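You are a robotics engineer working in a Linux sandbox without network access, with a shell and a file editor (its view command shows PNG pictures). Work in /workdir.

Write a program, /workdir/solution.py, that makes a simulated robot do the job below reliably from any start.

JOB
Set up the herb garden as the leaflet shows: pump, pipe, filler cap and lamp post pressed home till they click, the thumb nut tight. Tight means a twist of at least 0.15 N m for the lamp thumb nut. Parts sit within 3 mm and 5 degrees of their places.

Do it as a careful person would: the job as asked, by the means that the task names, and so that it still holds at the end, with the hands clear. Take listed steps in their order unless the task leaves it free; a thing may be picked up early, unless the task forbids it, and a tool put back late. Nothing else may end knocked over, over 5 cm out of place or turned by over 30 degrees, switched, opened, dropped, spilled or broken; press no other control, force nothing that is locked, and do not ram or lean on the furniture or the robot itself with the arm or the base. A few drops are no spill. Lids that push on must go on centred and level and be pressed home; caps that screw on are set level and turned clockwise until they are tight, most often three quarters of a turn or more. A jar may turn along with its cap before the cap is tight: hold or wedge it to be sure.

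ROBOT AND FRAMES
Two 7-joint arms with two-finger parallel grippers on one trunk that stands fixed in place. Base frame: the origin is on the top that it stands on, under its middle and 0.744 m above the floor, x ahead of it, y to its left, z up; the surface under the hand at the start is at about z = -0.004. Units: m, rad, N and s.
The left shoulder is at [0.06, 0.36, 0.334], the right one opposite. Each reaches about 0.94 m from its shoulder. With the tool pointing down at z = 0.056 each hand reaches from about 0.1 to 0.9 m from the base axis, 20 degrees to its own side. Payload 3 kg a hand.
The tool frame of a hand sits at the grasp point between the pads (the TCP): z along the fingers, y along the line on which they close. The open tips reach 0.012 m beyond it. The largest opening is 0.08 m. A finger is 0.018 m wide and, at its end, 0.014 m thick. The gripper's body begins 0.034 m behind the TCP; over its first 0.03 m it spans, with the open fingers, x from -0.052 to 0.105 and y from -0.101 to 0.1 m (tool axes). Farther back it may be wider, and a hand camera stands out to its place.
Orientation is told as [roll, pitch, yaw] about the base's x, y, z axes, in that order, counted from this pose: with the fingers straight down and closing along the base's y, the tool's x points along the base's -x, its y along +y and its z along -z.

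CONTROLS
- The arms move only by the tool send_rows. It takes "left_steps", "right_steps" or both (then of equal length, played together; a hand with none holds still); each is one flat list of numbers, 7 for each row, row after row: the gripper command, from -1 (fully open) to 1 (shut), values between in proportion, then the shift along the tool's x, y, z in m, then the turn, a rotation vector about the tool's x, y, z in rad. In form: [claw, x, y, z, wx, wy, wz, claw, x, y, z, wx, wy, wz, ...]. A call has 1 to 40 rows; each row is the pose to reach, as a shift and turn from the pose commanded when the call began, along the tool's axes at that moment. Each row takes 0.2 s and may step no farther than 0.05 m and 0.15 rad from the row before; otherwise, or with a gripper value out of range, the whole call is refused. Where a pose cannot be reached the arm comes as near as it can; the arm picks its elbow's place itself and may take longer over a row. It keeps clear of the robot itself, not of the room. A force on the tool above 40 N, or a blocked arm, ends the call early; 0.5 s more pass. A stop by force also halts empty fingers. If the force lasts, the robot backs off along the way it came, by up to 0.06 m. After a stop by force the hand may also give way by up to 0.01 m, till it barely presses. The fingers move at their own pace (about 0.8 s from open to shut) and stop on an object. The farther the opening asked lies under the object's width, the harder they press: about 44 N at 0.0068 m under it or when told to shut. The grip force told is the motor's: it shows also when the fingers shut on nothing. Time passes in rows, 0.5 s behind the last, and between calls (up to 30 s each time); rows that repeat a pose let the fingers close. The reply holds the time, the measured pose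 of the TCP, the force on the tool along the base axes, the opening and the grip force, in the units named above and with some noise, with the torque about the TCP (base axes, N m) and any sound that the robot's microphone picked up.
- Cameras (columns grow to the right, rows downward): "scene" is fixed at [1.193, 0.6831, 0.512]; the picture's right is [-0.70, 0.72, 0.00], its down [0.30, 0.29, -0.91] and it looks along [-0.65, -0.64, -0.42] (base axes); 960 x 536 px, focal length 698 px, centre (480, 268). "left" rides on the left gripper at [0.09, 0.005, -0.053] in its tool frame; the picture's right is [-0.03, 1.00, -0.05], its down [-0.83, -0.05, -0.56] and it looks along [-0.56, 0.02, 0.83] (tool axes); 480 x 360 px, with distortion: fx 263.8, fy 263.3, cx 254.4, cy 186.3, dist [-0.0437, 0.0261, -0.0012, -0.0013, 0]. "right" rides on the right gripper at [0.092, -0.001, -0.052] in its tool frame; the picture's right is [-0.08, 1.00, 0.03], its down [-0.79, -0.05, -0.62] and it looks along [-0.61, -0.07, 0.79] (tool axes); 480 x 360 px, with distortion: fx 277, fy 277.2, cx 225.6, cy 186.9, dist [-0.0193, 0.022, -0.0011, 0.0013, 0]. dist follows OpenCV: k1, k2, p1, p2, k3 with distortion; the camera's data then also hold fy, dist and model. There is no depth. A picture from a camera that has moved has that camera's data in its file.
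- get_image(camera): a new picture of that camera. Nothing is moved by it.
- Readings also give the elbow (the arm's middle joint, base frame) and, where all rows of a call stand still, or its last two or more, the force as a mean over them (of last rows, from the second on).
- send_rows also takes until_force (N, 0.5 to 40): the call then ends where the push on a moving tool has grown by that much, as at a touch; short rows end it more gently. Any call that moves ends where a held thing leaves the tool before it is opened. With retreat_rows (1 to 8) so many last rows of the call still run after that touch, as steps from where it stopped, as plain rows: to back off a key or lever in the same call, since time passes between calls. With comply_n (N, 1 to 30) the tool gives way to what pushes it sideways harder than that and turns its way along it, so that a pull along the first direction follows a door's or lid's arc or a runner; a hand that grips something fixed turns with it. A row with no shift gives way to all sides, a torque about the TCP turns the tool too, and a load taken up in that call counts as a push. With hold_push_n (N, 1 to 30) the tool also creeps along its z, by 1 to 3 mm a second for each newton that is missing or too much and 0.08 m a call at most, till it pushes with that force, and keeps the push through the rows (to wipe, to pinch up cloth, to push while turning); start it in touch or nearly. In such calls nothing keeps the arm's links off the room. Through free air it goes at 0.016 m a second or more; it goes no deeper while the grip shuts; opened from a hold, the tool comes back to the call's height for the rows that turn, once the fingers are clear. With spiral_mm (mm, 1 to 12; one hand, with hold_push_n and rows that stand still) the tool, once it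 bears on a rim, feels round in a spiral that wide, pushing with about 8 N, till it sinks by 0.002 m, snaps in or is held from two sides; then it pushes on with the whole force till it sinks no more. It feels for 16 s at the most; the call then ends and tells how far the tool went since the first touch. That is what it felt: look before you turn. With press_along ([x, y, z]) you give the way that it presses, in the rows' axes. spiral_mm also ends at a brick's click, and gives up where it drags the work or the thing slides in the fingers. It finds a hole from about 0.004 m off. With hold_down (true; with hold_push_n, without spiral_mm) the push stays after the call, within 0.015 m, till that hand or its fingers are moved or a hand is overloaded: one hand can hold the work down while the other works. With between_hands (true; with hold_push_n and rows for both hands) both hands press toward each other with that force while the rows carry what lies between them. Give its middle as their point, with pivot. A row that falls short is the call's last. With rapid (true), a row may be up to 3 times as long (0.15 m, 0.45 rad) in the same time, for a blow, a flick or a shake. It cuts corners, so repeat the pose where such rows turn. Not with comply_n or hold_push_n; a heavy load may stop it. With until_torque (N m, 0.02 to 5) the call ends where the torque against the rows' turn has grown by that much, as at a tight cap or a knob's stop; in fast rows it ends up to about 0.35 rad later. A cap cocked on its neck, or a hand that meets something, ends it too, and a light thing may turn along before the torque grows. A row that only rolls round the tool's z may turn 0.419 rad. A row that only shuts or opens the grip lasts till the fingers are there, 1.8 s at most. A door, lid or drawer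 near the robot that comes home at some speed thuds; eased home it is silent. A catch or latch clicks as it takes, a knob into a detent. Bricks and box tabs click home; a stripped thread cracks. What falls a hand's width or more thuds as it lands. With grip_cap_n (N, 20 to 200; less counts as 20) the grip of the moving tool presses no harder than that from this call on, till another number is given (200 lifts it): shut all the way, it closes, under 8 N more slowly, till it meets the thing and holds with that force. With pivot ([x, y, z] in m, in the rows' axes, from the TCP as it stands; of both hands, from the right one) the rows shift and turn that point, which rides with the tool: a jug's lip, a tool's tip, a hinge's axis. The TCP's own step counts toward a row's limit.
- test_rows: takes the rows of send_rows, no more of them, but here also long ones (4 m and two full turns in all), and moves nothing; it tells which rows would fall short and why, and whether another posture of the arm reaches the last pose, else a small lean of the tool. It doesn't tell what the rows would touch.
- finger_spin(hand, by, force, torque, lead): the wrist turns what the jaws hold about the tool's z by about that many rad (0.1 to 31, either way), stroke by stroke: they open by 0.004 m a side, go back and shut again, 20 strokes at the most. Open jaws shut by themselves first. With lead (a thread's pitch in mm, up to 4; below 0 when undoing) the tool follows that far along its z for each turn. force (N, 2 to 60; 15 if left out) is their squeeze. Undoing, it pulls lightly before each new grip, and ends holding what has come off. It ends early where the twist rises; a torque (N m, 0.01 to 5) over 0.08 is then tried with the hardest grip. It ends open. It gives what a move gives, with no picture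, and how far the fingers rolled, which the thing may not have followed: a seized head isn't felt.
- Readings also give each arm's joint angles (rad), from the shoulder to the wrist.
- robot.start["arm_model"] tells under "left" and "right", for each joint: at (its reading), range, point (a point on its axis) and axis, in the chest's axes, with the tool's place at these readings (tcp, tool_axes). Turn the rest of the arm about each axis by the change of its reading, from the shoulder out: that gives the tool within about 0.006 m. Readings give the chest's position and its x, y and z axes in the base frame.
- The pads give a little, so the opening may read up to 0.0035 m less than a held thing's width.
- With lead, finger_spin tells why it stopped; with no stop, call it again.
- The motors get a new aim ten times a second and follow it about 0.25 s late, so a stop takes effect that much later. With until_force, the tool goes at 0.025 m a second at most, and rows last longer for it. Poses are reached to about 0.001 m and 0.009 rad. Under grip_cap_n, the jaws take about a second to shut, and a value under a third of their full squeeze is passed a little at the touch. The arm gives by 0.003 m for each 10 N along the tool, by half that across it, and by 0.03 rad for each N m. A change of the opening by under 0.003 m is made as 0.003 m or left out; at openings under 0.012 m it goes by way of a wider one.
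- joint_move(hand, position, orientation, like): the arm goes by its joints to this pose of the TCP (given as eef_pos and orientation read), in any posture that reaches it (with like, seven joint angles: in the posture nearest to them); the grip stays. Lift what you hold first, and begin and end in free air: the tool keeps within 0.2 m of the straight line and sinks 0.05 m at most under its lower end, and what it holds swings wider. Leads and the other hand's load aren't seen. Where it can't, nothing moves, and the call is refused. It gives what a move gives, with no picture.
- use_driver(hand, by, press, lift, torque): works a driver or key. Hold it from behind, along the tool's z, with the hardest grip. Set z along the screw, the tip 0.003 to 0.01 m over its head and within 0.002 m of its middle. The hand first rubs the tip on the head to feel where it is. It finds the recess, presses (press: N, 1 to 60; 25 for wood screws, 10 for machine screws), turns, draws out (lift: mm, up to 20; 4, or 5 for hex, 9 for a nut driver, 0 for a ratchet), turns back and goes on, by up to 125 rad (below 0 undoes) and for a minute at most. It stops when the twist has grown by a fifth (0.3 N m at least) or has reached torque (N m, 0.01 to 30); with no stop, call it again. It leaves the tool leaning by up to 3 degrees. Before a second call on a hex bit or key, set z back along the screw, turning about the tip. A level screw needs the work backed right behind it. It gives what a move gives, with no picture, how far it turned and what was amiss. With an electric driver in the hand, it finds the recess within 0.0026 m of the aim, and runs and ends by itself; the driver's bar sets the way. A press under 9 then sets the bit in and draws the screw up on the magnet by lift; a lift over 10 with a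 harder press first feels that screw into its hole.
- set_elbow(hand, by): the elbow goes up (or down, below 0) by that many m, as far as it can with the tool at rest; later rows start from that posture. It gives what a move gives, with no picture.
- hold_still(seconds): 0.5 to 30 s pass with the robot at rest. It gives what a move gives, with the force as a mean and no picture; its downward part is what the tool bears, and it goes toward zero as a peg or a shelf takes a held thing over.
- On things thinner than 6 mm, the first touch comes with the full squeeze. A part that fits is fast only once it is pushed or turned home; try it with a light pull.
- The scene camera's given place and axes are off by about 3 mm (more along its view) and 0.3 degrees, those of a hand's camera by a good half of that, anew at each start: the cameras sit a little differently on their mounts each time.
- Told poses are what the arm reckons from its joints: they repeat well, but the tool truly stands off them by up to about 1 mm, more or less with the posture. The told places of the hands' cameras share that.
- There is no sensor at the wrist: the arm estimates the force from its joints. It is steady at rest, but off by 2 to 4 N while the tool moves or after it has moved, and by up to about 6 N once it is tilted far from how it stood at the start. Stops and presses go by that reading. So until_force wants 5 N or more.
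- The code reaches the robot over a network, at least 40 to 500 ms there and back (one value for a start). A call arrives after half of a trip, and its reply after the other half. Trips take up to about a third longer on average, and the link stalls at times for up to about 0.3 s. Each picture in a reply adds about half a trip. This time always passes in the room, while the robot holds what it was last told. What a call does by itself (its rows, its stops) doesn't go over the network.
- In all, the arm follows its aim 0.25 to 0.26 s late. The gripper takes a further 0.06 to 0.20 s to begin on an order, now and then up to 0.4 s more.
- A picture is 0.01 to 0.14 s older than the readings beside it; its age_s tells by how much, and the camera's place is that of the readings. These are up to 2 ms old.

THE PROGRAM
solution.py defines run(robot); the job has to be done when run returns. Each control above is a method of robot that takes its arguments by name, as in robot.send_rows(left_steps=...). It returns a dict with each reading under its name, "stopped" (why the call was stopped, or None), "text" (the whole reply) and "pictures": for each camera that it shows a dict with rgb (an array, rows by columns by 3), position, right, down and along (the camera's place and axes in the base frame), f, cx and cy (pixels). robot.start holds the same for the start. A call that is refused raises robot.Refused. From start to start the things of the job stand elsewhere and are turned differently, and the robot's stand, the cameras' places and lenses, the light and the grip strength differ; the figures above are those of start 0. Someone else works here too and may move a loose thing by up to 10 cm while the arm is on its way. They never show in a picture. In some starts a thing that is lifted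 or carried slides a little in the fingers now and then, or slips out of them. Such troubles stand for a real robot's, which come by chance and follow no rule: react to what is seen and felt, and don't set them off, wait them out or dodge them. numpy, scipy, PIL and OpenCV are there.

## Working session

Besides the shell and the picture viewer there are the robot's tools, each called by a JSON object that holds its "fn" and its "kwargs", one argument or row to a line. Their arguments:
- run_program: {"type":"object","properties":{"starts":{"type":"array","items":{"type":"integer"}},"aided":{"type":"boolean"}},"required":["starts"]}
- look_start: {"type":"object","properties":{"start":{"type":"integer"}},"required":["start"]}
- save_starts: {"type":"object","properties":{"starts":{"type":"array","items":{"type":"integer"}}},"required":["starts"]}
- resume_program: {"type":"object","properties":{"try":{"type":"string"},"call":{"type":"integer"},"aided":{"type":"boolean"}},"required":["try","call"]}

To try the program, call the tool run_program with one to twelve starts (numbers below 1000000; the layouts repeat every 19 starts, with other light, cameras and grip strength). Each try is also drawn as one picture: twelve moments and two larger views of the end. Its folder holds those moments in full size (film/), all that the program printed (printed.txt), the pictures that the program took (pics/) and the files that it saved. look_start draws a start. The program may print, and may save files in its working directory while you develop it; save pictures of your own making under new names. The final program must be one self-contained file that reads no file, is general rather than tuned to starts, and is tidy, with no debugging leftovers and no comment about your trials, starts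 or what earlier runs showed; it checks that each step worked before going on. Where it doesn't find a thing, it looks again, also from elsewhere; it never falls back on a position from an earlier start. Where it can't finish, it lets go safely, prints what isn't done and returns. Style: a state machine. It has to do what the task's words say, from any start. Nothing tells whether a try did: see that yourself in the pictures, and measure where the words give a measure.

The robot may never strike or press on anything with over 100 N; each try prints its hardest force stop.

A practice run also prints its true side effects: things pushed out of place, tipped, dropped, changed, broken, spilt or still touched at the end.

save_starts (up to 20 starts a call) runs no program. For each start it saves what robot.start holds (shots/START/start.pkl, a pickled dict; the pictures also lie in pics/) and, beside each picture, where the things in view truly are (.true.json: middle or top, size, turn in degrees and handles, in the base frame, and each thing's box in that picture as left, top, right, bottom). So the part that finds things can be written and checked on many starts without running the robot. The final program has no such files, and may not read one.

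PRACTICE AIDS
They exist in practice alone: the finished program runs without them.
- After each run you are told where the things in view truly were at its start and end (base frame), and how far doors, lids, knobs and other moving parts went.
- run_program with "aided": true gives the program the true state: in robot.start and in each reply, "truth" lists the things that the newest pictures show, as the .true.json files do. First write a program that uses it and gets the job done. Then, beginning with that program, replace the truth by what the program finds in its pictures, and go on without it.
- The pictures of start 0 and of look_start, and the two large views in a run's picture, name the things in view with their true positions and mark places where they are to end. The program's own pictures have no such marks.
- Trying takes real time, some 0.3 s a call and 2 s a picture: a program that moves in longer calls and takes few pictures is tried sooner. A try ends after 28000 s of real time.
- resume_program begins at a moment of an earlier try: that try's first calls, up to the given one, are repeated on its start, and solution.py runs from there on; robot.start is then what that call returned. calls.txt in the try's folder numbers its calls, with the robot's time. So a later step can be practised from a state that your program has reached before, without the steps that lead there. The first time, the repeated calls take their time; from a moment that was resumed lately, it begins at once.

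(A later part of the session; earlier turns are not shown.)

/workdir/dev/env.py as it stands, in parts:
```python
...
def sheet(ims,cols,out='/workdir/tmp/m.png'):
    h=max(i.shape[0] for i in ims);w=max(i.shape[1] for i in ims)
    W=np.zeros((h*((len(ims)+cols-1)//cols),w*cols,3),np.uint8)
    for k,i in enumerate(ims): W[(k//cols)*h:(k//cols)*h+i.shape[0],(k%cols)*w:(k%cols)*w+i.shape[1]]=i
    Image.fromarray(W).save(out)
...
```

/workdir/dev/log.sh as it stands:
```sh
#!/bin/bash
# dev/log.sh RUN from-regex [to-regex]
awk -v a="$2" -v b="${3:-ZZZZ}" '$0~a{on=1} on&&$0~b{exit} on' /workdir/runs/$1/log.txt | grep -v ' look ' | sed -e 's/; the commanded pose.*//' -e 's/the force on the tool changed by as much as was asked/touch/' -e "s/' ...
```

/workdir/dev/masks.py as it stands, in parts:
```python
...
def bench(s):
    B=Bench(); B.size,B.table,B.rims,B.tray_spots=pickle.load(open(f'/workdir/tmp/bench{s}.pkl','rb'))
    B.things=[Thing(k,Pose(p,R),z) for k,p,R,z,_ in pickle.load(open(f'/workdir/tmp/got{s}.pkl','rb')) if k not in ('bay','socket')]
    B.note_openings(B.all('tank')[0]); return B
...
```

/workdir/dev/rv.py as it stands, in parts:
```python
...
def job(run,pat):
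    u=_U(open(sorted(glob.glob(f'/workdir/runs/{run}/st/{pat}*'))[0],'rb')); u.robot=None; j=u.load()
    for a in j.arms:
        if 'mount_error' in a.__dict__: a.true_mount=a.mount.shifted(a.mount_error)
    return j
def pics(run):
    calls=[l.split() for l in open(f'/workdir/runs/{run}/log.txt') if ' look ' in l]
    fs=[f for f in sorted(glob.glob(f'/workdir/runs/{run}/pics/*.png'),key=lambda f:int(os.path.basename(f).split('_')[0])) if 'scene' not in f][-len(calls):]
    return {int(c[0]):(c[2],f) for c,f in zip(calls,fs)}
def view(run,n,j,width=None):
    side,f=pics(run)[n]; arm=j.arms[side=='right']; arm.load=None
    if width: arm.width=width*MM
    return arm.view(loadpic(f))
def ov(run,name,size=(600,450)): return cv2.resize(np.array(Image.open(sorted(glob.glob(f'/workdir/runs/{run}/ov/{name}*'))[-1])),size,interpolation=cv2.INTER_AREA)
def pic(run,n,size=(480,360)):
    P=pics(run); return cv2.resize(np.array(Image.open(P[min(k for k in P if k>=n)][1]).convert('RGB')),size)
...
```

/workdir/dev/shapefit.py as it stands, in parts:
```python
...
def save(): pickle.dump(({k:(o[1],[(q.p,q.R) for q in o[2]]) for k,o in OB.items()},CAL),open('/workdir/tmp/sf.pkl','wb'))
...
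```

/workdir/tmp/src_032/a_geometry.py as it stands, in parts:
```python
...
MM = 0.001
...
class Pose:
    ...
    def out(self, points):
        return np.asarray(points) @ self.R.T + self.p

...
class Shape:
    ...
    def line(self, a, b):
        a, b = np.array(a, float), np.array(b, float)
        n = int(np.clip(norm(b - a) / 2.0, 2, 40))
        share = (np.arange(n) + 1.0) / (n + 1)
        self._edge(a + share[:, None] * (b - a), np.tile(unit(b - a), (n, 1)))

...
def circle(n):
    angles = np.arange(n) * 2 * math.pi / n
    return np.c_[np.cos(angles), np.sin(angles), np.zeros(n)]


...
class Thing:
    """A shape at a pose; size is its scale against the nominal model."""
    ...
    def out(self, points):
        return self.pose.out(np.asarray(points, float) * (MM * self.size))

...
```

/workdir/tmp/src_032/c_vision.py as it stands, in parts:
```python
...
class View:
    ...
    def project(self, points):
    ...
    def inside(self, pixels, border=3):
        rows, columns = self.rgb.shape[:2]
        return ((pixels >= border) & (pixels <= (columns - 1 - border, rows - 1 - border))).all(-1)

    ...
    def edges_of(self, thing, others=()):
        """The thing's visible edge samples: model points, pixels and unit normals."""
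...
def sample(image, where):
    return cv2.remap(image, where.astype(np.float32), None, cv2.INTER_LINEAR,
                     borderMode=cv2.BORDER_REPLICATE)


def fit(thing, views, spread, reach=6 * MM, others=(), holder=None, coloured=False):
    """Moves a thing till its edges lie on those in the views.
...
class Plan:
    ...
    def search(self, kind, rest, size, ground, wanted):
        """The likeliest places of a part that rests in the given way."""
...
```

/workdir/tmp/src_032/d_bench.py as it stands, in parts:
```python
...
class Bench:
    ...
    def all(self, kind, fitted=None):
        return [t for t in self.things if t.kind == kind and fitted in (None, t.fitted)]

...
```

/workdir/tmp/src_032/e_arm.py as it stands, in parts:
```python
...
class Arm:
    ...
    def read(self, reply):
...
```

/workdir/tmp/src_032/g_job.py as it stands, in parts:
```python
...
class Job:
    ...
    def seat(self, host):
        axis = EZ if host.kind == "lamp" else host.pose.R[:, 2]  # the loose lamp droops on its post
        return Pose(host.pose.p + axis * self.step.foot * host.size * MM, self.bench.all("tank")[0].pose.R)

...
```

View /workdir/tmp/m.png

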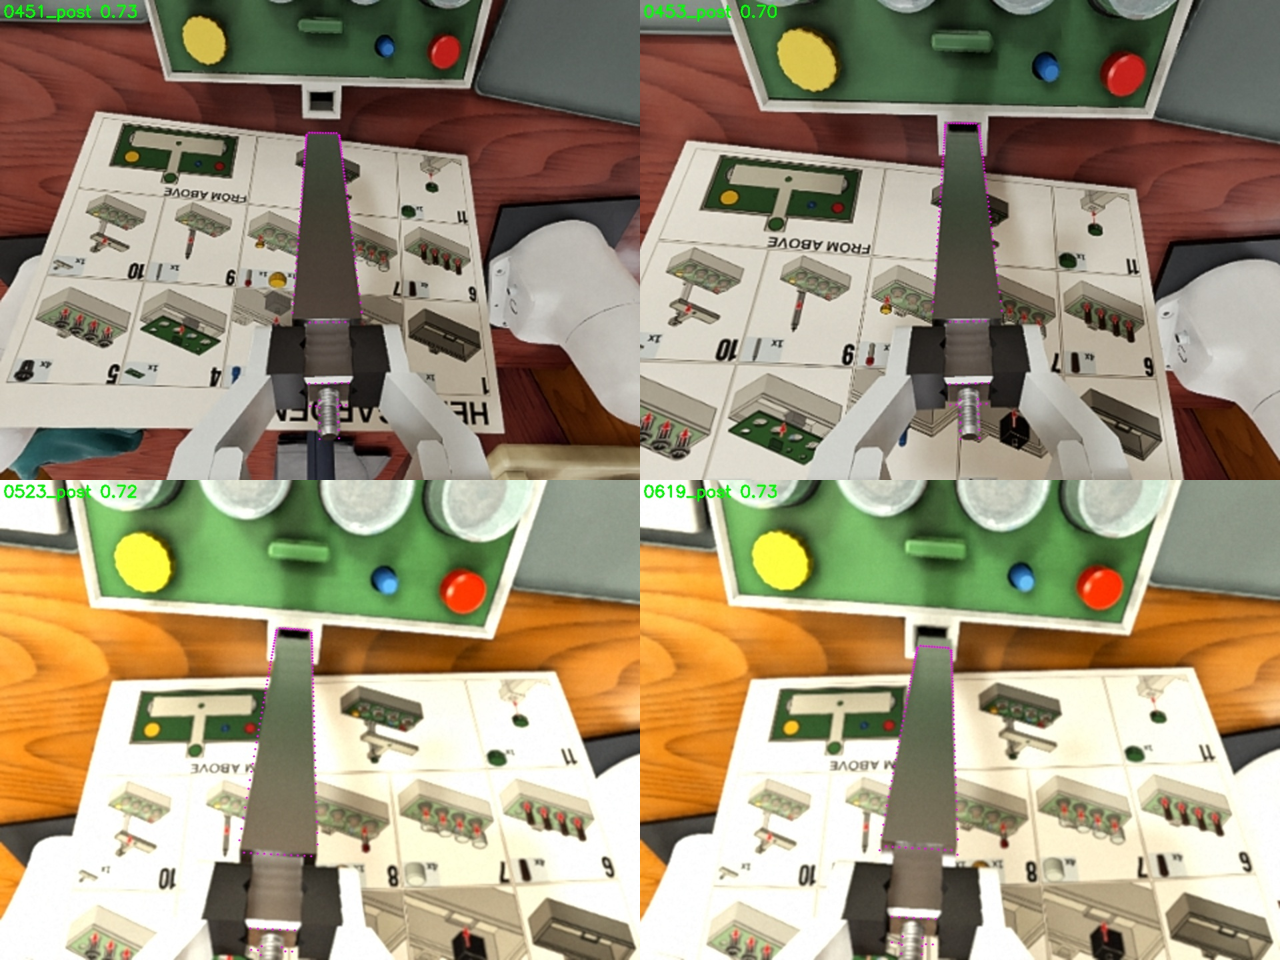

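```bash
cd /workdir && dev/log.sh 032_start73 '^GRASP nut' '^TIGHTEN' | cut -c1-150 | grep -v "fit host"; cat > tmp/t.py <<'E'
exec(open('/workdir/dev/rv.py').read())
r='032_start73'
names=[os.path.basename(f)[:-4] for f in sorted(glob.glob(f'/workdir/runs/{r}/ov/*nut*'))]
print(names)
ims=[ov(r,n+'.',(480,360)) for n in names[:7]]+[pic(r,712)]
sheet(ims,3)
E
dev/py tmp/t.py
```

```text
GRASP nut call 674 t1005 wall2117
    choice left cost19.7 set_aside w26.4 open40 gc4.0 tool(602.9,113.7,11.2) polar(-0.43,0.60,0.01,-0.50,0.05,2.26)
  675 t1006 L n3  p(611.3,129.0,42.5) F(1,2,0) w40.0 g0.2
  676 t1009 L n9 {uf: 6} p(602.7,114.0,11.1) F(-0,2,2) w40.0 g0
  677 t1010 L n2 {grip_cap_n: 200} p(602.7,114.2,11.1) F(-0,2,1) w26.4 g42
  678 t1011 L n4  p(602.8,113.7,61.1) F(-1,2,0) w26.4 g42
SET_ASIDE nut call 678 t1011 wall2123
  679 t1017 L n24  p(612.2,251.9,34.6) F(1,2,-1) w26.4 g42
  680 t1021 L n17 {uf: 6} p(612.4,252.2,11.1) F(2,2,2) w26.4 g42
  681 t1022 L n2  p(612.2,252.1,10.8) F(2,3,3) w32.4 g0.1
  682 t1024 L n4  p(611.7,251.9,59.1) F(0,2,0) w32.4 g0.1
CHOOSE nut call 682 t1024 wall2142
APPROACH nut call 682 t1024 wall2143
  684 t1028 L n13  p(612.6,251.9,158.7) F(-0,2,-1) w60.5 g0
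    fit settle nut s0.59 d(1.9,-0.8,0) a(0,0,0) -> p(614.6,251.5,-6.5) tilt0.1
  687 t1030 L n7  p(614.7,251.5,58.9) F(0,3,0) w40.4 g0
    fit settle nut s0.51 d(-0.1,0.1,0.7) a(0,0,0) -> p(614.6,251.6,-5.8) tilt0.1
GRASP nut call 688 t1030 wall2149
    choice left cost2.2 carry w26.4 open40 gc0.0 tool(614.6,251.6,9.0) polar(-0.19,0.57,0.01,-0.00,0.00,-0.07)
  689 t1032 L n3  p(614.9,251.7,43.7) F(1,2,0) w40.4 g0
  690 t1034 L n9 {uf: 6} p(614.5,251.3,9.0) F(0,2,-0) w40.4 g0.1
  691 t1035 L n2 {grip_cap_n: 200} p(614.6,251.5,9.1) F(1,2,0) w26.0 g41
  692 t1037 L n4  p(614.0,251.9,59.6) F(-0,2,-0) w26.0 g42
CARRY nut call 692 t1037 wall2157
  693 t1041 L n17  p(349.6,-2.1,343.7) F(0,3,-1) w26.0 g42
    fit load nut s0.43 d(0,0,-0.5) a(0,0,0) -> p(350.0,-2.1,329.6) tilt0.3
  695 t1042 L n5  p(349.9,-2.5,257.6) F(1,3,-1) w26.0 g42
    fit load nut s0.47 d(0,0,-0.2) a(0,0,0) -> p(350.2,-2.1,243.5) tilt0.2
INSERT nut call 696 t1042 wall2169
    seated(350.1,-1.9,230.9) polar(-0.89,0.46,0.23,-0.00,-0.00,0.09) seat(350.1,-1.9,216.7)
  697 t1044 L n3  p(350.9,-1.9,247.3) F(1,3,-1) w26.0 g42
  698 t1046 L n8 {uf: 6} p(350.8,-2.0,240.4) F(1,2,0) w26.0 g42 >> stopped in row 8: touch
['0665_nut', '0671_nut', '0674_nut', '0685_nut', '0688_nut', '0694_nut', '0696_nut']
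```

View /workdir/tmp/m.png

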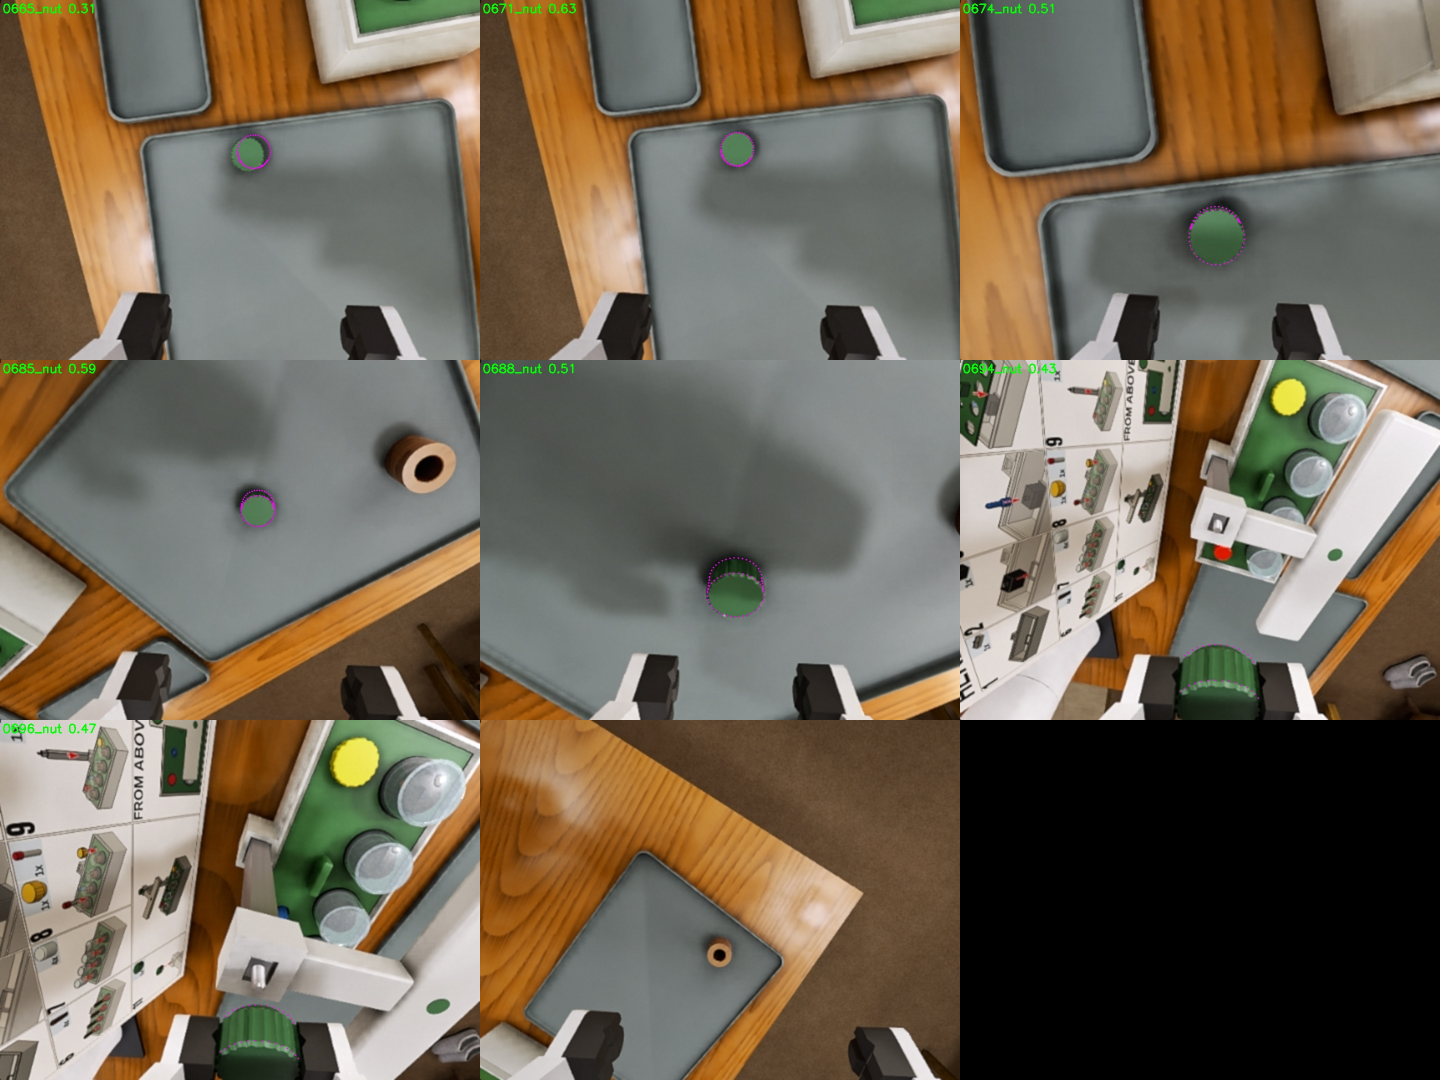

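```bash
cd /workdir && cat > dev/nuts.py <<'E'
import glob,re,sys
for f in sorted(glob.glob('/workdir/runs/0*/log.txt')):
    if int(f.split('/')[3][:3])<int(sys.argv[1]): continue
    t=open(f).read()
    if 'TIGHTEN' not in t: continue
    a=t[t.rindex('INSERT nut'):]
    z0=float(re.search(r'seated\([^,]*,[^,]*,([-\d.]+)',a)[1])
    ins=a[:a.index('TIGHTEN')]
    zs=[float(z)-z0 for z in re.findall(r'until_force.*?p\([^,]*,[^,]*,([-\d.]+)\).*stopped',ins)]
    sp=re.findall(r'finger_spin.*?p\([^,]*,[^,]*,([-\d.]+)\).*rolled: ([-\d.]+)(.*)',a)
    ck=re.findall(r'fit check nut (s[\d.]+ d\S+)',a)
    print(f.split('/')[3],'touch',[round(z,1) for z in zs],'spin',[(round(float(z)-z0,1),round(float(r)),'T' if 'torque' in s else '') for z,r,s in sp],ck)
E
python3 dev/nuts.py 27; cat > tmp/t.py <<'E'
exec(open('/workdir/dev/rv.py').read())
r='032_start73'
j=job(r,'0731'); P=pics(r); out=[]
lamp=j.bench.all('lamp')[0]; seat=j.seat(lamp)
for n in [k for k in P if k>709]:
    v=view(r,n,j,80); q=v.project(seat.p)
    if v.inside(q,30):
        t=Thing('nut',seat,j.bench.size); t.fitted=True
        s=fit(t,[v],[.0003,.0003,.003,0,0,0,0],3*MM); print(n,round(s.score,2),(s.pose.p-seat.p)*1e3)
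        im=cv2.resize(v.rgb,None,fx=4,fy=4,interpolation=cv2.INTER_CUBIC)
        for p in v.edges_of(t)[1]: cv2.circle(im,tuple(np.round((p+.5)*4-.5).astype(int).tolist()),1,(255,0,255),-1)
        u,w=(q*4).astype(int); out.append(im[max(w-150,0):w+150,max(u-150,0):u+150])
sheet(out,4)
E
dev/py tmp/t.py
```

```text
027_start34 touch [8.9] spin [(5.6, 18, ''), (1.2, 16, ''), (-1.2, 10, ''), (-1.3, 1, 'T')] ['s0.54 d(-0.1,-1.3,0.2)']
027_start38 touch [6.7] spin [(3.6, 18, ''), (0.4, 15, 'T')] ['s0.57 d(-0.5,0.2,0.1)']
027_start39 touch [8.9] spin [(5.1, 18, ''), (1.5, 16, ''), (1.2, 2, 'T')] ['s0.63 d(0.2,1.0,-0.0)']
029_start36 touch [9.3] spin [(5.9, 18, ''), (2.7, 16, ''), (0.0, 11, 'T')] ['s0.57 d(-1.1,-0.7,0.2)']
029_start40 touch [12.1, 12.1, 11.9, 7.1] spin [(4.0, 19, ''), (0.3, 14, 'T')] ['s0.11 d(-0.3,0.3,-0.0)', 's0.11 d(0.7,0.1,0.0)']
029_start50 touch [9.1] spin [(4.9, 19, ''), (1.4, 16, ''), (-0.3, 9, 'T')] ['s0.07 d(0.6,1.1,0.1)', 's0.61 d(-0.7,0.9,0.1)']
031_start21 touch [4.5] spin [(1.1, 18, ''), (-0.9, 8, ''), (-1.4, 4, ''), (-2.6, 2, 'T')] ['s0.72 d(0.0,0.5,-0.1)']
031_start22 touch [11.0, 10.9, 6.0] spin [(3.1, 18, ''), (0.6, 16, ''), (-0.6, 2, 'T')] ['s0.64 d(0.0,0.7,0.0)']
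031_start24 touch [5.9] spin [(2.5, 19, ''), (0.6, 16, ''), (-0.4, 3, 'T')] ['s0.65 d(-0.1,1.3,-0.1)']
031_start52 touch [6.4] spin [(2.7, 18, ''), (0.1, 16, ''), (-0.6, 4, 'T')] ['s0.68 d(0.5,0.1,0.1)']
031_start61 touch [4.3] spin [(1.0, 18, ''), (-0.5, 9, ''), (-1.4, 4, ''), (-1.4, 1, 'T')] ['s0.67 d(0.2,-0.2,0.0)']
031_start67 touch [5.8] spin [(0.8, 19, ''), (-0.2, 8, ''), (0.2, 4, ''), (-0.3, 4, 'T')] ['s0.56 d(0.4,-1.0,0.1)']
032_start44 touch [4.9] spin [(0.2, 18, ''), (-1.0, 5, ''), (-1.5, 4, ''), (-1.6, 4, ''), (-2.3, 4, ''), (-2.6, 1, 'T')] ['s0.67 d(0.1,0.3,-0.1)']
032_start45 touch [10.7, 6.8] spin [(4.3, 18, ''), (1.3, 16, ''), (0.5, 9, 'T')] ['s0.69 d(0.3,0.2,0.0)']
032_start46 touch [5.7] spin [(2.0, 19, ''), (0.2, 14, ''), (-0.4, 3, 'T')] ['s0.62 d(-0.4,-0.1,0.1)']
032_start47 touch [5.9] spin [(1.9, 18, ''), (-0.3, 14, ''), (-1.7, 4, ''), (-2.4, 2, 'T')] ['s0.56 d(-0.4,0.6,-0.1)']
032_start49 touch [6.6] spin [(3.7, 18, ''), (0.0, 16, ''), (-0.8, 4, ''), (-0.9, 0, 'T')] ['s0.62 d(-0.2,-0.3,0.1)']
032_start73 touch [9.5] spin [(6.0, 18, ''), (3.8, 16, ''), (3.3, 1, 'T')] []
032_start75 touch [10.1, 10.2, 5.9] spin [(2.4, 18, ''), (0.0, 16, ''), (-1.1, 4, ''), (-1.2, 4, 'T')] ['s0.63 d(0.6,0.6,-0.0)']Traceback (most recent call last):
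  File "/workdir/tmp/t.py", line 13, in <module>
    sheet(out,4)
    ~~~~~^^^^^^^
  File "<string>", line 12, in sheet
ValueError: max() iterable argument is empty
```

View /workdir/tmp/m.png

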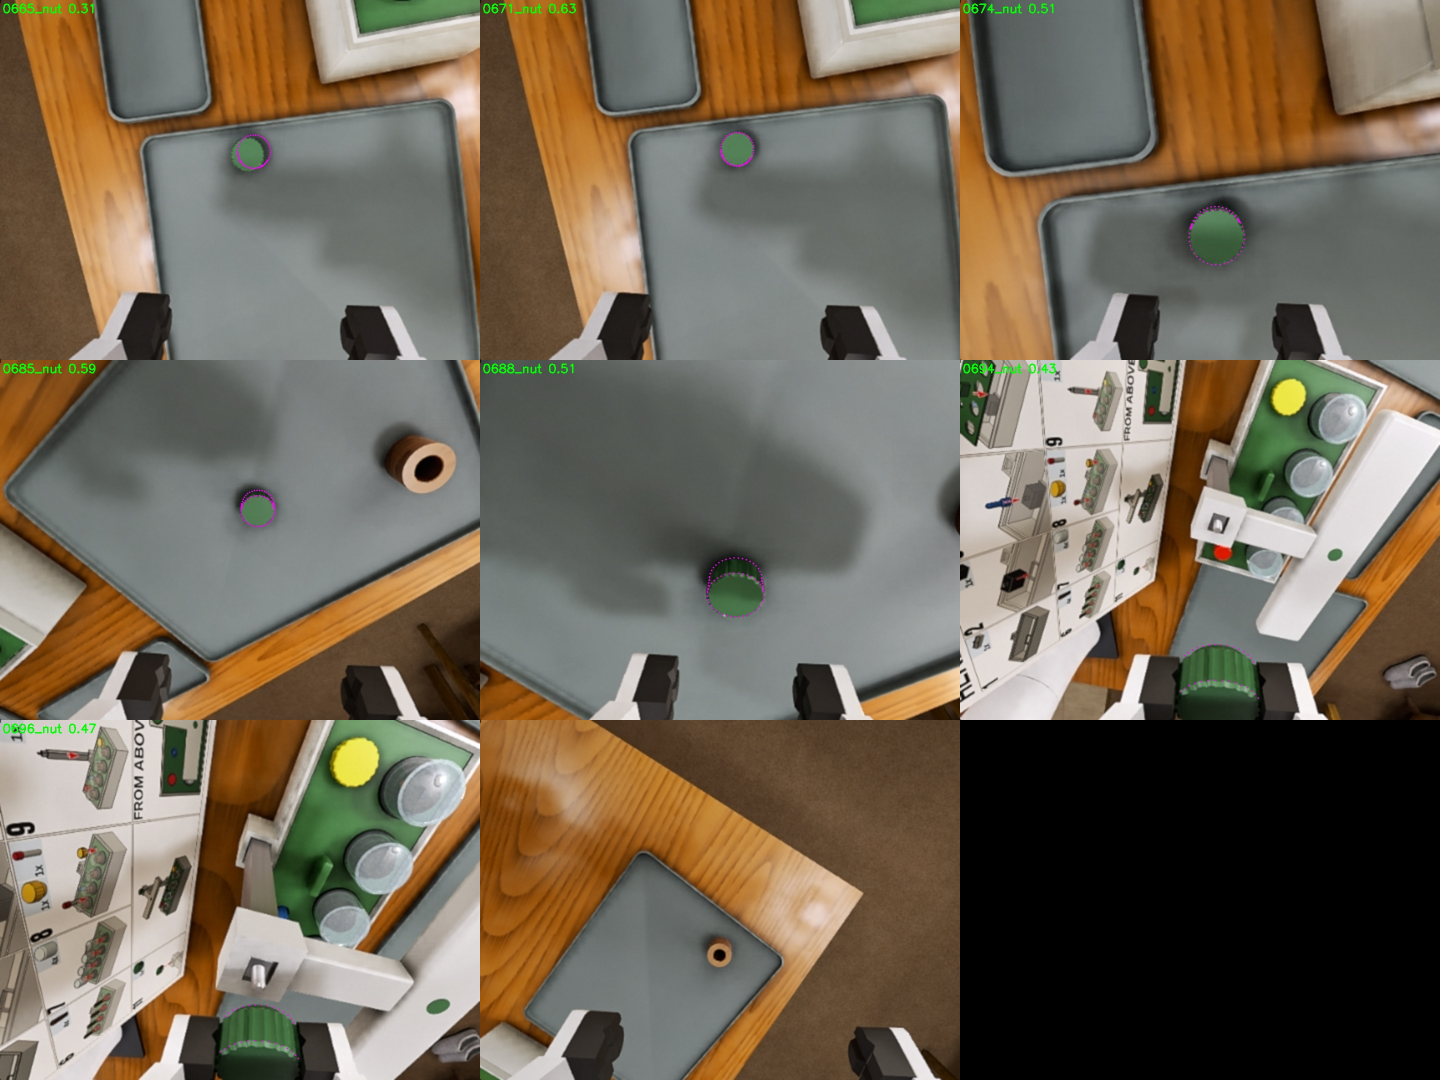

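```bash
cd /workdir && ls runs/032_start73/film runs/032_start73 && python3 -c "
from PIL import Image
import glob
fs=sorted(glob.glob('runs/032_start73/film/*.png'))
print([Image.open(f).size for f in fs[-3:]])
a=Image.open(fs[-1]).convert('RGB'); b=Image.open(sorted(glob.glob('runs/032_start51/film/*.png'))[-1]).convert('RGB')
W=Image.new('RGB',(a.width,a.height*2)); W.paste(a,(0,0)); W.paste(b,(0,a.height)); W.save('tmp/m.png')"
```

```text
runs/032_start73:
calls.txt
film
film.png
log.txt
ov
pics
printed.txt
solution.py
st
truth.jsonl

runs/032_start73/film:
00_0s.png
01_45s.png
02_112s.png
03_140s.png
04_197s.png
05_277s.png
06_389s.png
07_534s.png
08_734s.png
09_857s.png
10_1003s.png
11_1229s.png
[(640, 400), (640, 400), (640, 400)]
```

View /workdir/tmp/m.png

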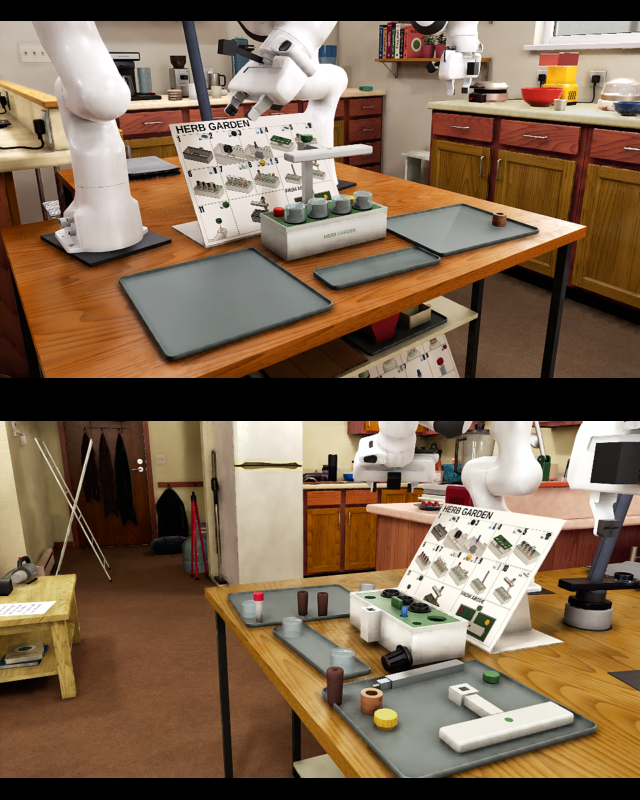

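```bash
cd /workdir && tail -1 runs/032_start47/truth.jsonl | python3 -c "
import json,sys
n,t=json.loads(sys.stdin.read()); print(n); print([x for x in t if 'lamp' in str(x)])"; cat > dev/nuts2.py <<'E'
import glob,re,sys,json
for f in sorted(glob.glob('/workdir/runs/0*/log.txt')):
    if int(f.split('/')[3][:3])<int(sys.argv[1]): continue
    t=open(f).read()
    if 'CHECK nut' not in t: continue
    a=t[t.rindex('INSERT nut'):]
    z0=float(re.search(r'seated\([^,]*,[^,]*,([-\d.]+)',a)[1]); zs=float(re.search(r' seat\([^,]*,[^,]*,([-\d.]+)',a)[1])
    sp=re.findall(r'finger_spin.*?p\([^,]*,[^,]*,([-\d.]+)\) F(\S+).*rolled: ([-\d.]+)(.*)',a)
    try: T=[json.loads(l) for l in open(f.replace('log.txt','truth.jsonl'))]
    except: continue
    L=[x for n,tr in T for x in tr if 'lamp' in x.get('name','')][-1]
    top=(L['middle'][2]+L['size'][2]/2)*1e3
    print(f.split('/')[3],'collar top %.1f'%top,'seat-top %.1f'%(zs-top),'tcp-foot %.1f'%(z0-zs),'tips over collar %.1f'%(float(sp[-1][0])-12-top),[s[1] for s in sp[-2:]],round(sum(float(s[2]) for s in sp)),L['size'][2])
E
python3 dev/nuts2.py 27
```

```text
490
[{'name': 'grow lamp', 'centre': [0.455, -0.024, 0.217], 'size': [0.209, 0.138, 0.021], 'yaw': 91.0, 'tilt': 0, 'foot_top_z': [0.206, 0.227]}]Traceback (most recent call last):
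  File "/workdir/dev/nuts2.py", line 12, in <module>
    top=(L['middle'][2]+L['size'][2]/2)*1e3
         ~^^^^^^^^^^
KeyError: 'middle'
```

```bash
cd /workdir && sed -i "s/top=(L\['middle'\]\[2\]+L\['size'\]\[2\]\/2)\*1e3/top=(L['centre'][2]+sum(L['foot_top_z']))\/3*1e3+L['size'][0]\/.2138*10.7/; s/,L\['size'\]\[2\])/,L['tilt'])/" dev/nuts2.py && python3 dev/nuts2.py 27
```

```text
027_start34 collar top 242.2 seat-top -0.9 tcp-foot 14.7 tips over collar 0.5 ['(-0,2,-0)', '(-0,2,0)'] 45 0
027_start38 collar top 241.2 seat-top -0.8 tcp-foot 14.6 tips over collar 2.2 ['(-2,-1,1)', '(-2,-1,1)'] 33 0
027_start39 collar top 242.5 seat-top -1.2 tcp-foot 12.8 tips over collar 0.8 ['(1,2,-1)', '(1,2,-2)'] 35 0
029_start36 collar top 246.0 seat-top -1.4 tcp-foot 15.0 tips over collar 1.6 ['(-2,0,1)', '(-2,0,0)'] 45 0
029_start40 collar top 215.1 seat-top -0.7 tcp-foot 16.0 tips over collar 3.6 ['(2,0,1)', '(2,1,1)'] 32 0
029_start50 collar top 230.9 seat-top -0.7 tcp-foot 14.6 tips over collar 1.6 ['(-1,-2,0)', '(-0,-2,0)'] 44 0
031_start21 collar top 215.1 seat-top 0.9 tcp-foot 16.7 tips over collar 3.0 ['(0,-0,1)', '(1,1,1)'] 32 0
031_start22 collar top 223.8 seat-top 0.4 tcp-foot 15.4 tips over collar 3.2 ['(0,-0,0)', '(-0,-0,0)'] 36 0
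031_start24 collar top 224.9 seat-top 0.9 tcp-foot 14.7 tips over collar 3.2 ['(0,-2,0)', '(-1,-1,-0)'] 38 0
031_start52 collar top 240.4 seat-top 0.2 tcp-foot 14.2 tips over collar 1.8 ['(-0,-0,1)', '(2,-1,1)'] 38 0
031_start61 collar top 210.9 seat-top 0.7 tcp-foot 13.6 tips over collar 0.9 ['(-0,0,-2)', '(-0,-1,-1)'] 32 0
031_start67 collar top 242.2 seat-top 0.1 tcp-foot 13.3 tips over collar 1.1 ['(1,-1,2)', '(2,-0,2)'] 35 0
032_start44 collar top 209.0 seat-top 0.5 tcp-foot 15.0 tips over collar 0.9 ['(1,1,-0)', '(0,1,1)'] 36 0
032_start45 collar top 208.0 seat-top 0.9 tcp-foot 13.4 tips over collar 2.8 ['(0,-0,1)', '(-1,-2,2)'] 43 180
032_start46 collar top 220.7 seat-top -0.0 tcp-foot 14.6 tips over collar 2.2 ['(2,-1,2)', '(1,-0,1)'] 37 0
032_start47 collar top 227.1 seat-top 0.6 tcp-foot 14.8 tips over collar 1.0 ['(0,-0,0)', '(1,1,-0)'] 38 0
032_start49 collar top 226.0 seat-top 0.2 tcp-foot 15.0 tips over collar 2.3 ['(-1,0,-1)', '(0,0,0)'] 38 0
032_start75 collar top 230.3 seat-top 0.5 tcp-foot 13.6 tips over collar 0.9 ['(1,1,-1)', '(0,-1,-0)'] 42 0
```

```bash
cd /workdir && dev/log.sh 032_start45 '^GRASP lamp' '^CHOOSE nut' | cut -c1-150 | grep -E '^[A-Z!]|fit|choice|heard|left the|^  (49[0-9])' | head -40; cat > tmp/t.py <<'E'
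exec(open('/workdir/dev/rv.py').read())
r='032_start45'
names=[os.path.basename(f)[:-4] for f in sorted(glob.glob(f'/workdir/runs/{r}/ov/*lamp*'))]
print(names)
ims=[ov(r,n+'.',(600,450)) for n in [names[1],names[2],names[3],names[4]]]
sheet(ims,2)
E
dev/py tmp/t.py
```

```text
GRASP lamp call 483 t723 wall1460
    choice left cost2.1 carry w22.6 open37 gc0.0 tool(607.5,209.6,10.2) polar(-0.27,0.57,0.01,0.00,0.00,2.59)
CARRY lamp call 487 t730 wall1468
  488 t732 L n32  p(607.7,209.0,331.9) F(1,0,1) w0.0 g27 >> heard: thud stopped in row 8: the held thing left the tool
!! TROUBLE the lamp has slipped out
RECOVER lamp call 488 t732 wall1472
  490 t734 L n2  p(607.8,208.8,331.9) F(1,0,1) w9.9 g0
  491 t735 L n4  p(607.8,209.4,402.3) F(-0,-0,0) w9.9 g0
  492 t736 Rjoint_move n0  p(439.3,-578.9,308.1) F(-1,0,-3) w18.8 g0
  493 t737 R n2  p(439.2,-579.6,308.1) F(-0,0,-2) w27.7 g0
SURVEY lamp call 493 t737 wall1477
  494 t740 L n10  p(449.8,420.3,309.9) F(-1,-1,1) w79.9 g0
  496 t741 L n5  p(680.2,419.6,309.7) F(0,0,0) w79.9 g0
  498 t743 L n6  p(679.6,139.8,309.5) F(-0,0,1) w79.9 g0.1
CHOOSE lamp call 514 t758 wall1507
APPROACH lamp call 514 t758 wall1507
    fit settle lamp s0.87 d(0.3,0.1,0.6) a(0,0,-0.1) -> p(573.8,210.2,-5.3)
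    fit settle lamp s0.81 d(0.1,0.3,1.0) a(0,0,0) -> p(573.9,210.5,-4.3)
GRASP lamp call 521 t768 wall1518
    choice left cost0.8 carry w22.6 open37 gc0.0 tool(581.2,183.7,10.5) polar(-0.33,0.55,0.01,0.00,-0.00,-0.19)
CARRY lamp call 525 t775 wall1526
    fit load lamp s0.47 d(-0.1,-0.1,-0.4) a(0,0,0) -> p(605.8,-111.4,318.7) tilt0.3
    fit host post s0.71 d(0.2,-0.3,0) a(-0.2,-0.1,0) -> p(607.3,-111.7,33.9) tilt0.3
    fit host post s0.71 d(0.2,-0.3,0) a(-0.2,-0.1,0) -> p(607.3,-111.7,33.9) tilt0.3
    fit load lamp s0.52 d(-0.1,0,-0.1) a(0,0,0) -> p(606.6,-111.3,233.8) tilt0.3
    fit host post s0.73 d(0.3,-0.5,0) a(-0.2,-0.1,0) -> p(607.6,-112.2,33.9) tilt0.4
    fit host post s0.73 d(0.3,-0.5,0) a(-0.2,-0.1,0) -> p(607.6,-112.2,33.9) tilt0.4
INSERT lamp call 529 t781 wall1540
CHECK lamp call 533 t788 wall1562
    fit check lamp s0.71 d(-0.5,-0.1,0.1) a(-0.2,-2.1,0.2) -> p(607.2,-111.8,190.2) tilt2.1
['0480_lamp', '0483_lamp', '0518_lamp', '0521_lamp', '0527_lamp', '0529_lamp', '0536_lamp', '0548_lamp', '0550_lamp']
```

View /workdir/tmp/m.png

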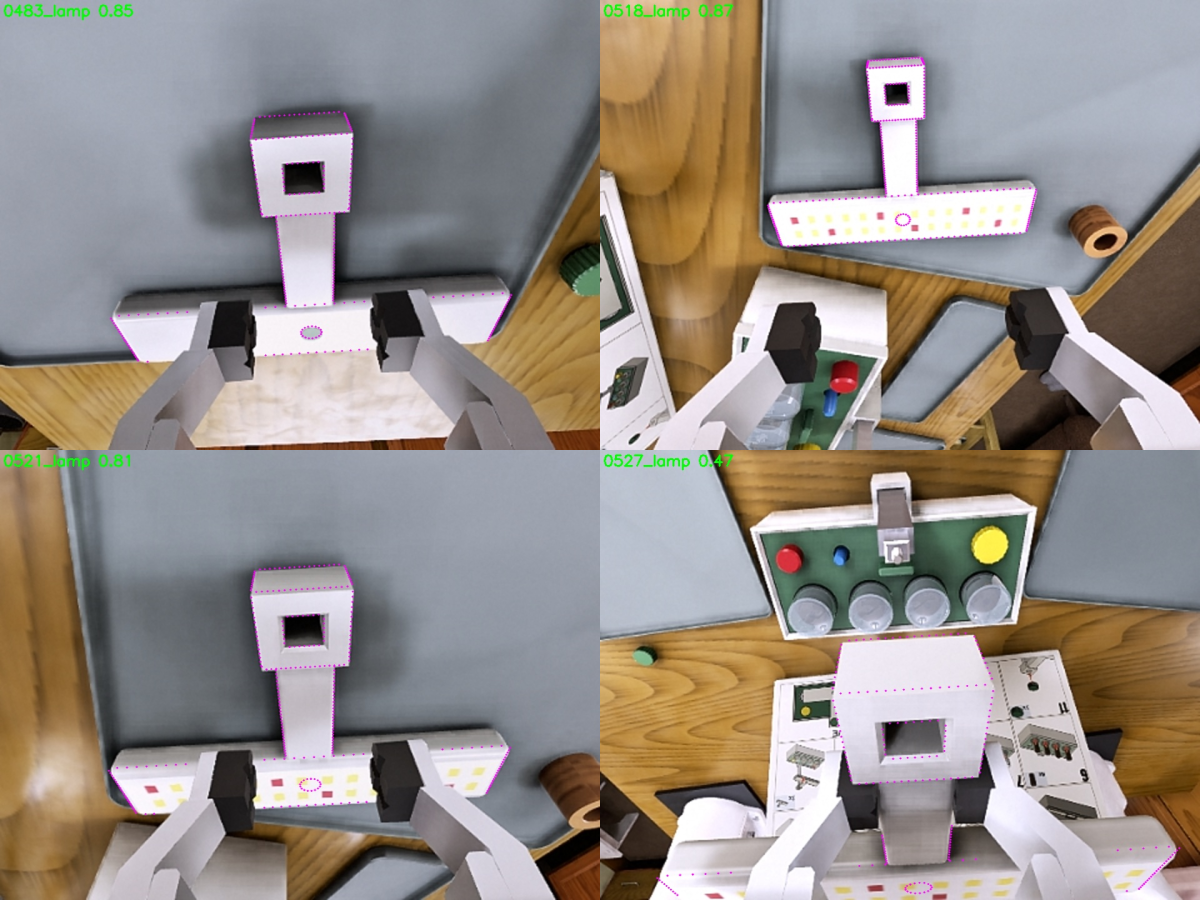

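```bash
cd /workdir
cat dev/ed.py; cat > tmp/t.py <<'E'
exec(open('/workdir/dev/rv.py').read())
r='032_start45'
j=job(r,'0521'); lamp=j.part; v=view(r,518,j,60)
xs=np.arange(-115,115,.25); ys=np.arange(-130,-70,.25)
g=np.stack(np.meshgrid(xs,ys,[17.2]),-1)[:,:,0]
im=sample(v.rgb,v.project(lamp.out(g)))
for x in range(-100,101,20): cv2.putText(im,str(x),(int((x+115)*4)-12,236),0,.4,(0,0,255),1); cv2.line(im,(int((x+115)*4),205),(int((x+115)*4),222),(0,0,255))
sheet([im],1)
f=im.astype(float); m=((f[...,0]-f[...,2])>35).astype(np.uint8); m[:35]=0; m[195:]=0
n,l,st,c=cv2.connectedComponentsWithStats(m)
print(sorted((round(y/4-130),round(x/4-115,1),int(s[2]/4),int(s[3]/4),'R' if im[int(y),int(x),1]<170 else 'y') for (x,y),s in zip(c[1:].tolist(),st[1:]) if s[4]>100))
E
dev/py tmp/t.py
```

```text
import glob
def rep(name,a,b,n=1):
    f=glob.glob(f'/workdir/src/{name}*.py')[0] if '/' not in name else name; s=open(f).read()
    assert s.count(a)>=1 and (n!=1 or s.count(a)==1),(f,s.count(a),a[:80])
    open(f,'w').write(s.replace(a,b))
def between(name,a,b,new):
    f=glob.glob(f'/workdir/src/{name}*.py')[0] if '/' not in name else name; s=open(f).read()
    i=s.index(a); j=s.index(b,i+1) if b else len(s)
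    open(f,'w').write(s[:i]+new+s[j:])
[(-111, -32.4, 5, 7, 'y'), (-111, -18.4, 5, 7, 'y'), (-111, -4.5, 5, 7, 'y'), (-111, 9.5, 6, 6, 'R'), (-111, 79.1, 5, 8, 'R'), (-111, 93.0, 4, 6, 'y'), (-110, -87.8, 5, 7, 'y'), (-110, -74.1, 5, 7, 'y'), (-110, -60.1, 5, 7, 'R'), (-110, -46.4, 5, 7, 'y'), (-110, 23.2, 5, 6, 'y'), (-110, 37.3, 4, 6, 'y'), (-110, 51.3, 5, 6, 'y'), (-110, 64.9, 4, 6, 'y'), (-96, -88.2, 6, 6, 'R'), (-96, -74.3, 5, 7, 'y'), (-96, -60.3, 5, 7, 'y'), (-96, -46.4, 5, 7, 'y'), (-96, -32.5, 5, 7, 'y'), (-96, -18.3, 6, 7, 'R'), (-96, -4.5, 5, 7, 'y'), (-96, 9.6, 5, 7, 'y'), (-96, 23.3, 5, 6, 'y'), (-96, 37.3, 4, 6, 'y'), (-96, 51.4, 6, 7, 'R'), (-96, 65.0, 5, 6, 'y'), (-96, 79.2, 4, 6, 'y'), (-96, 93.1, 5, 6, 'y'), (-84, -114.2, 2, 7, 'R')]
```

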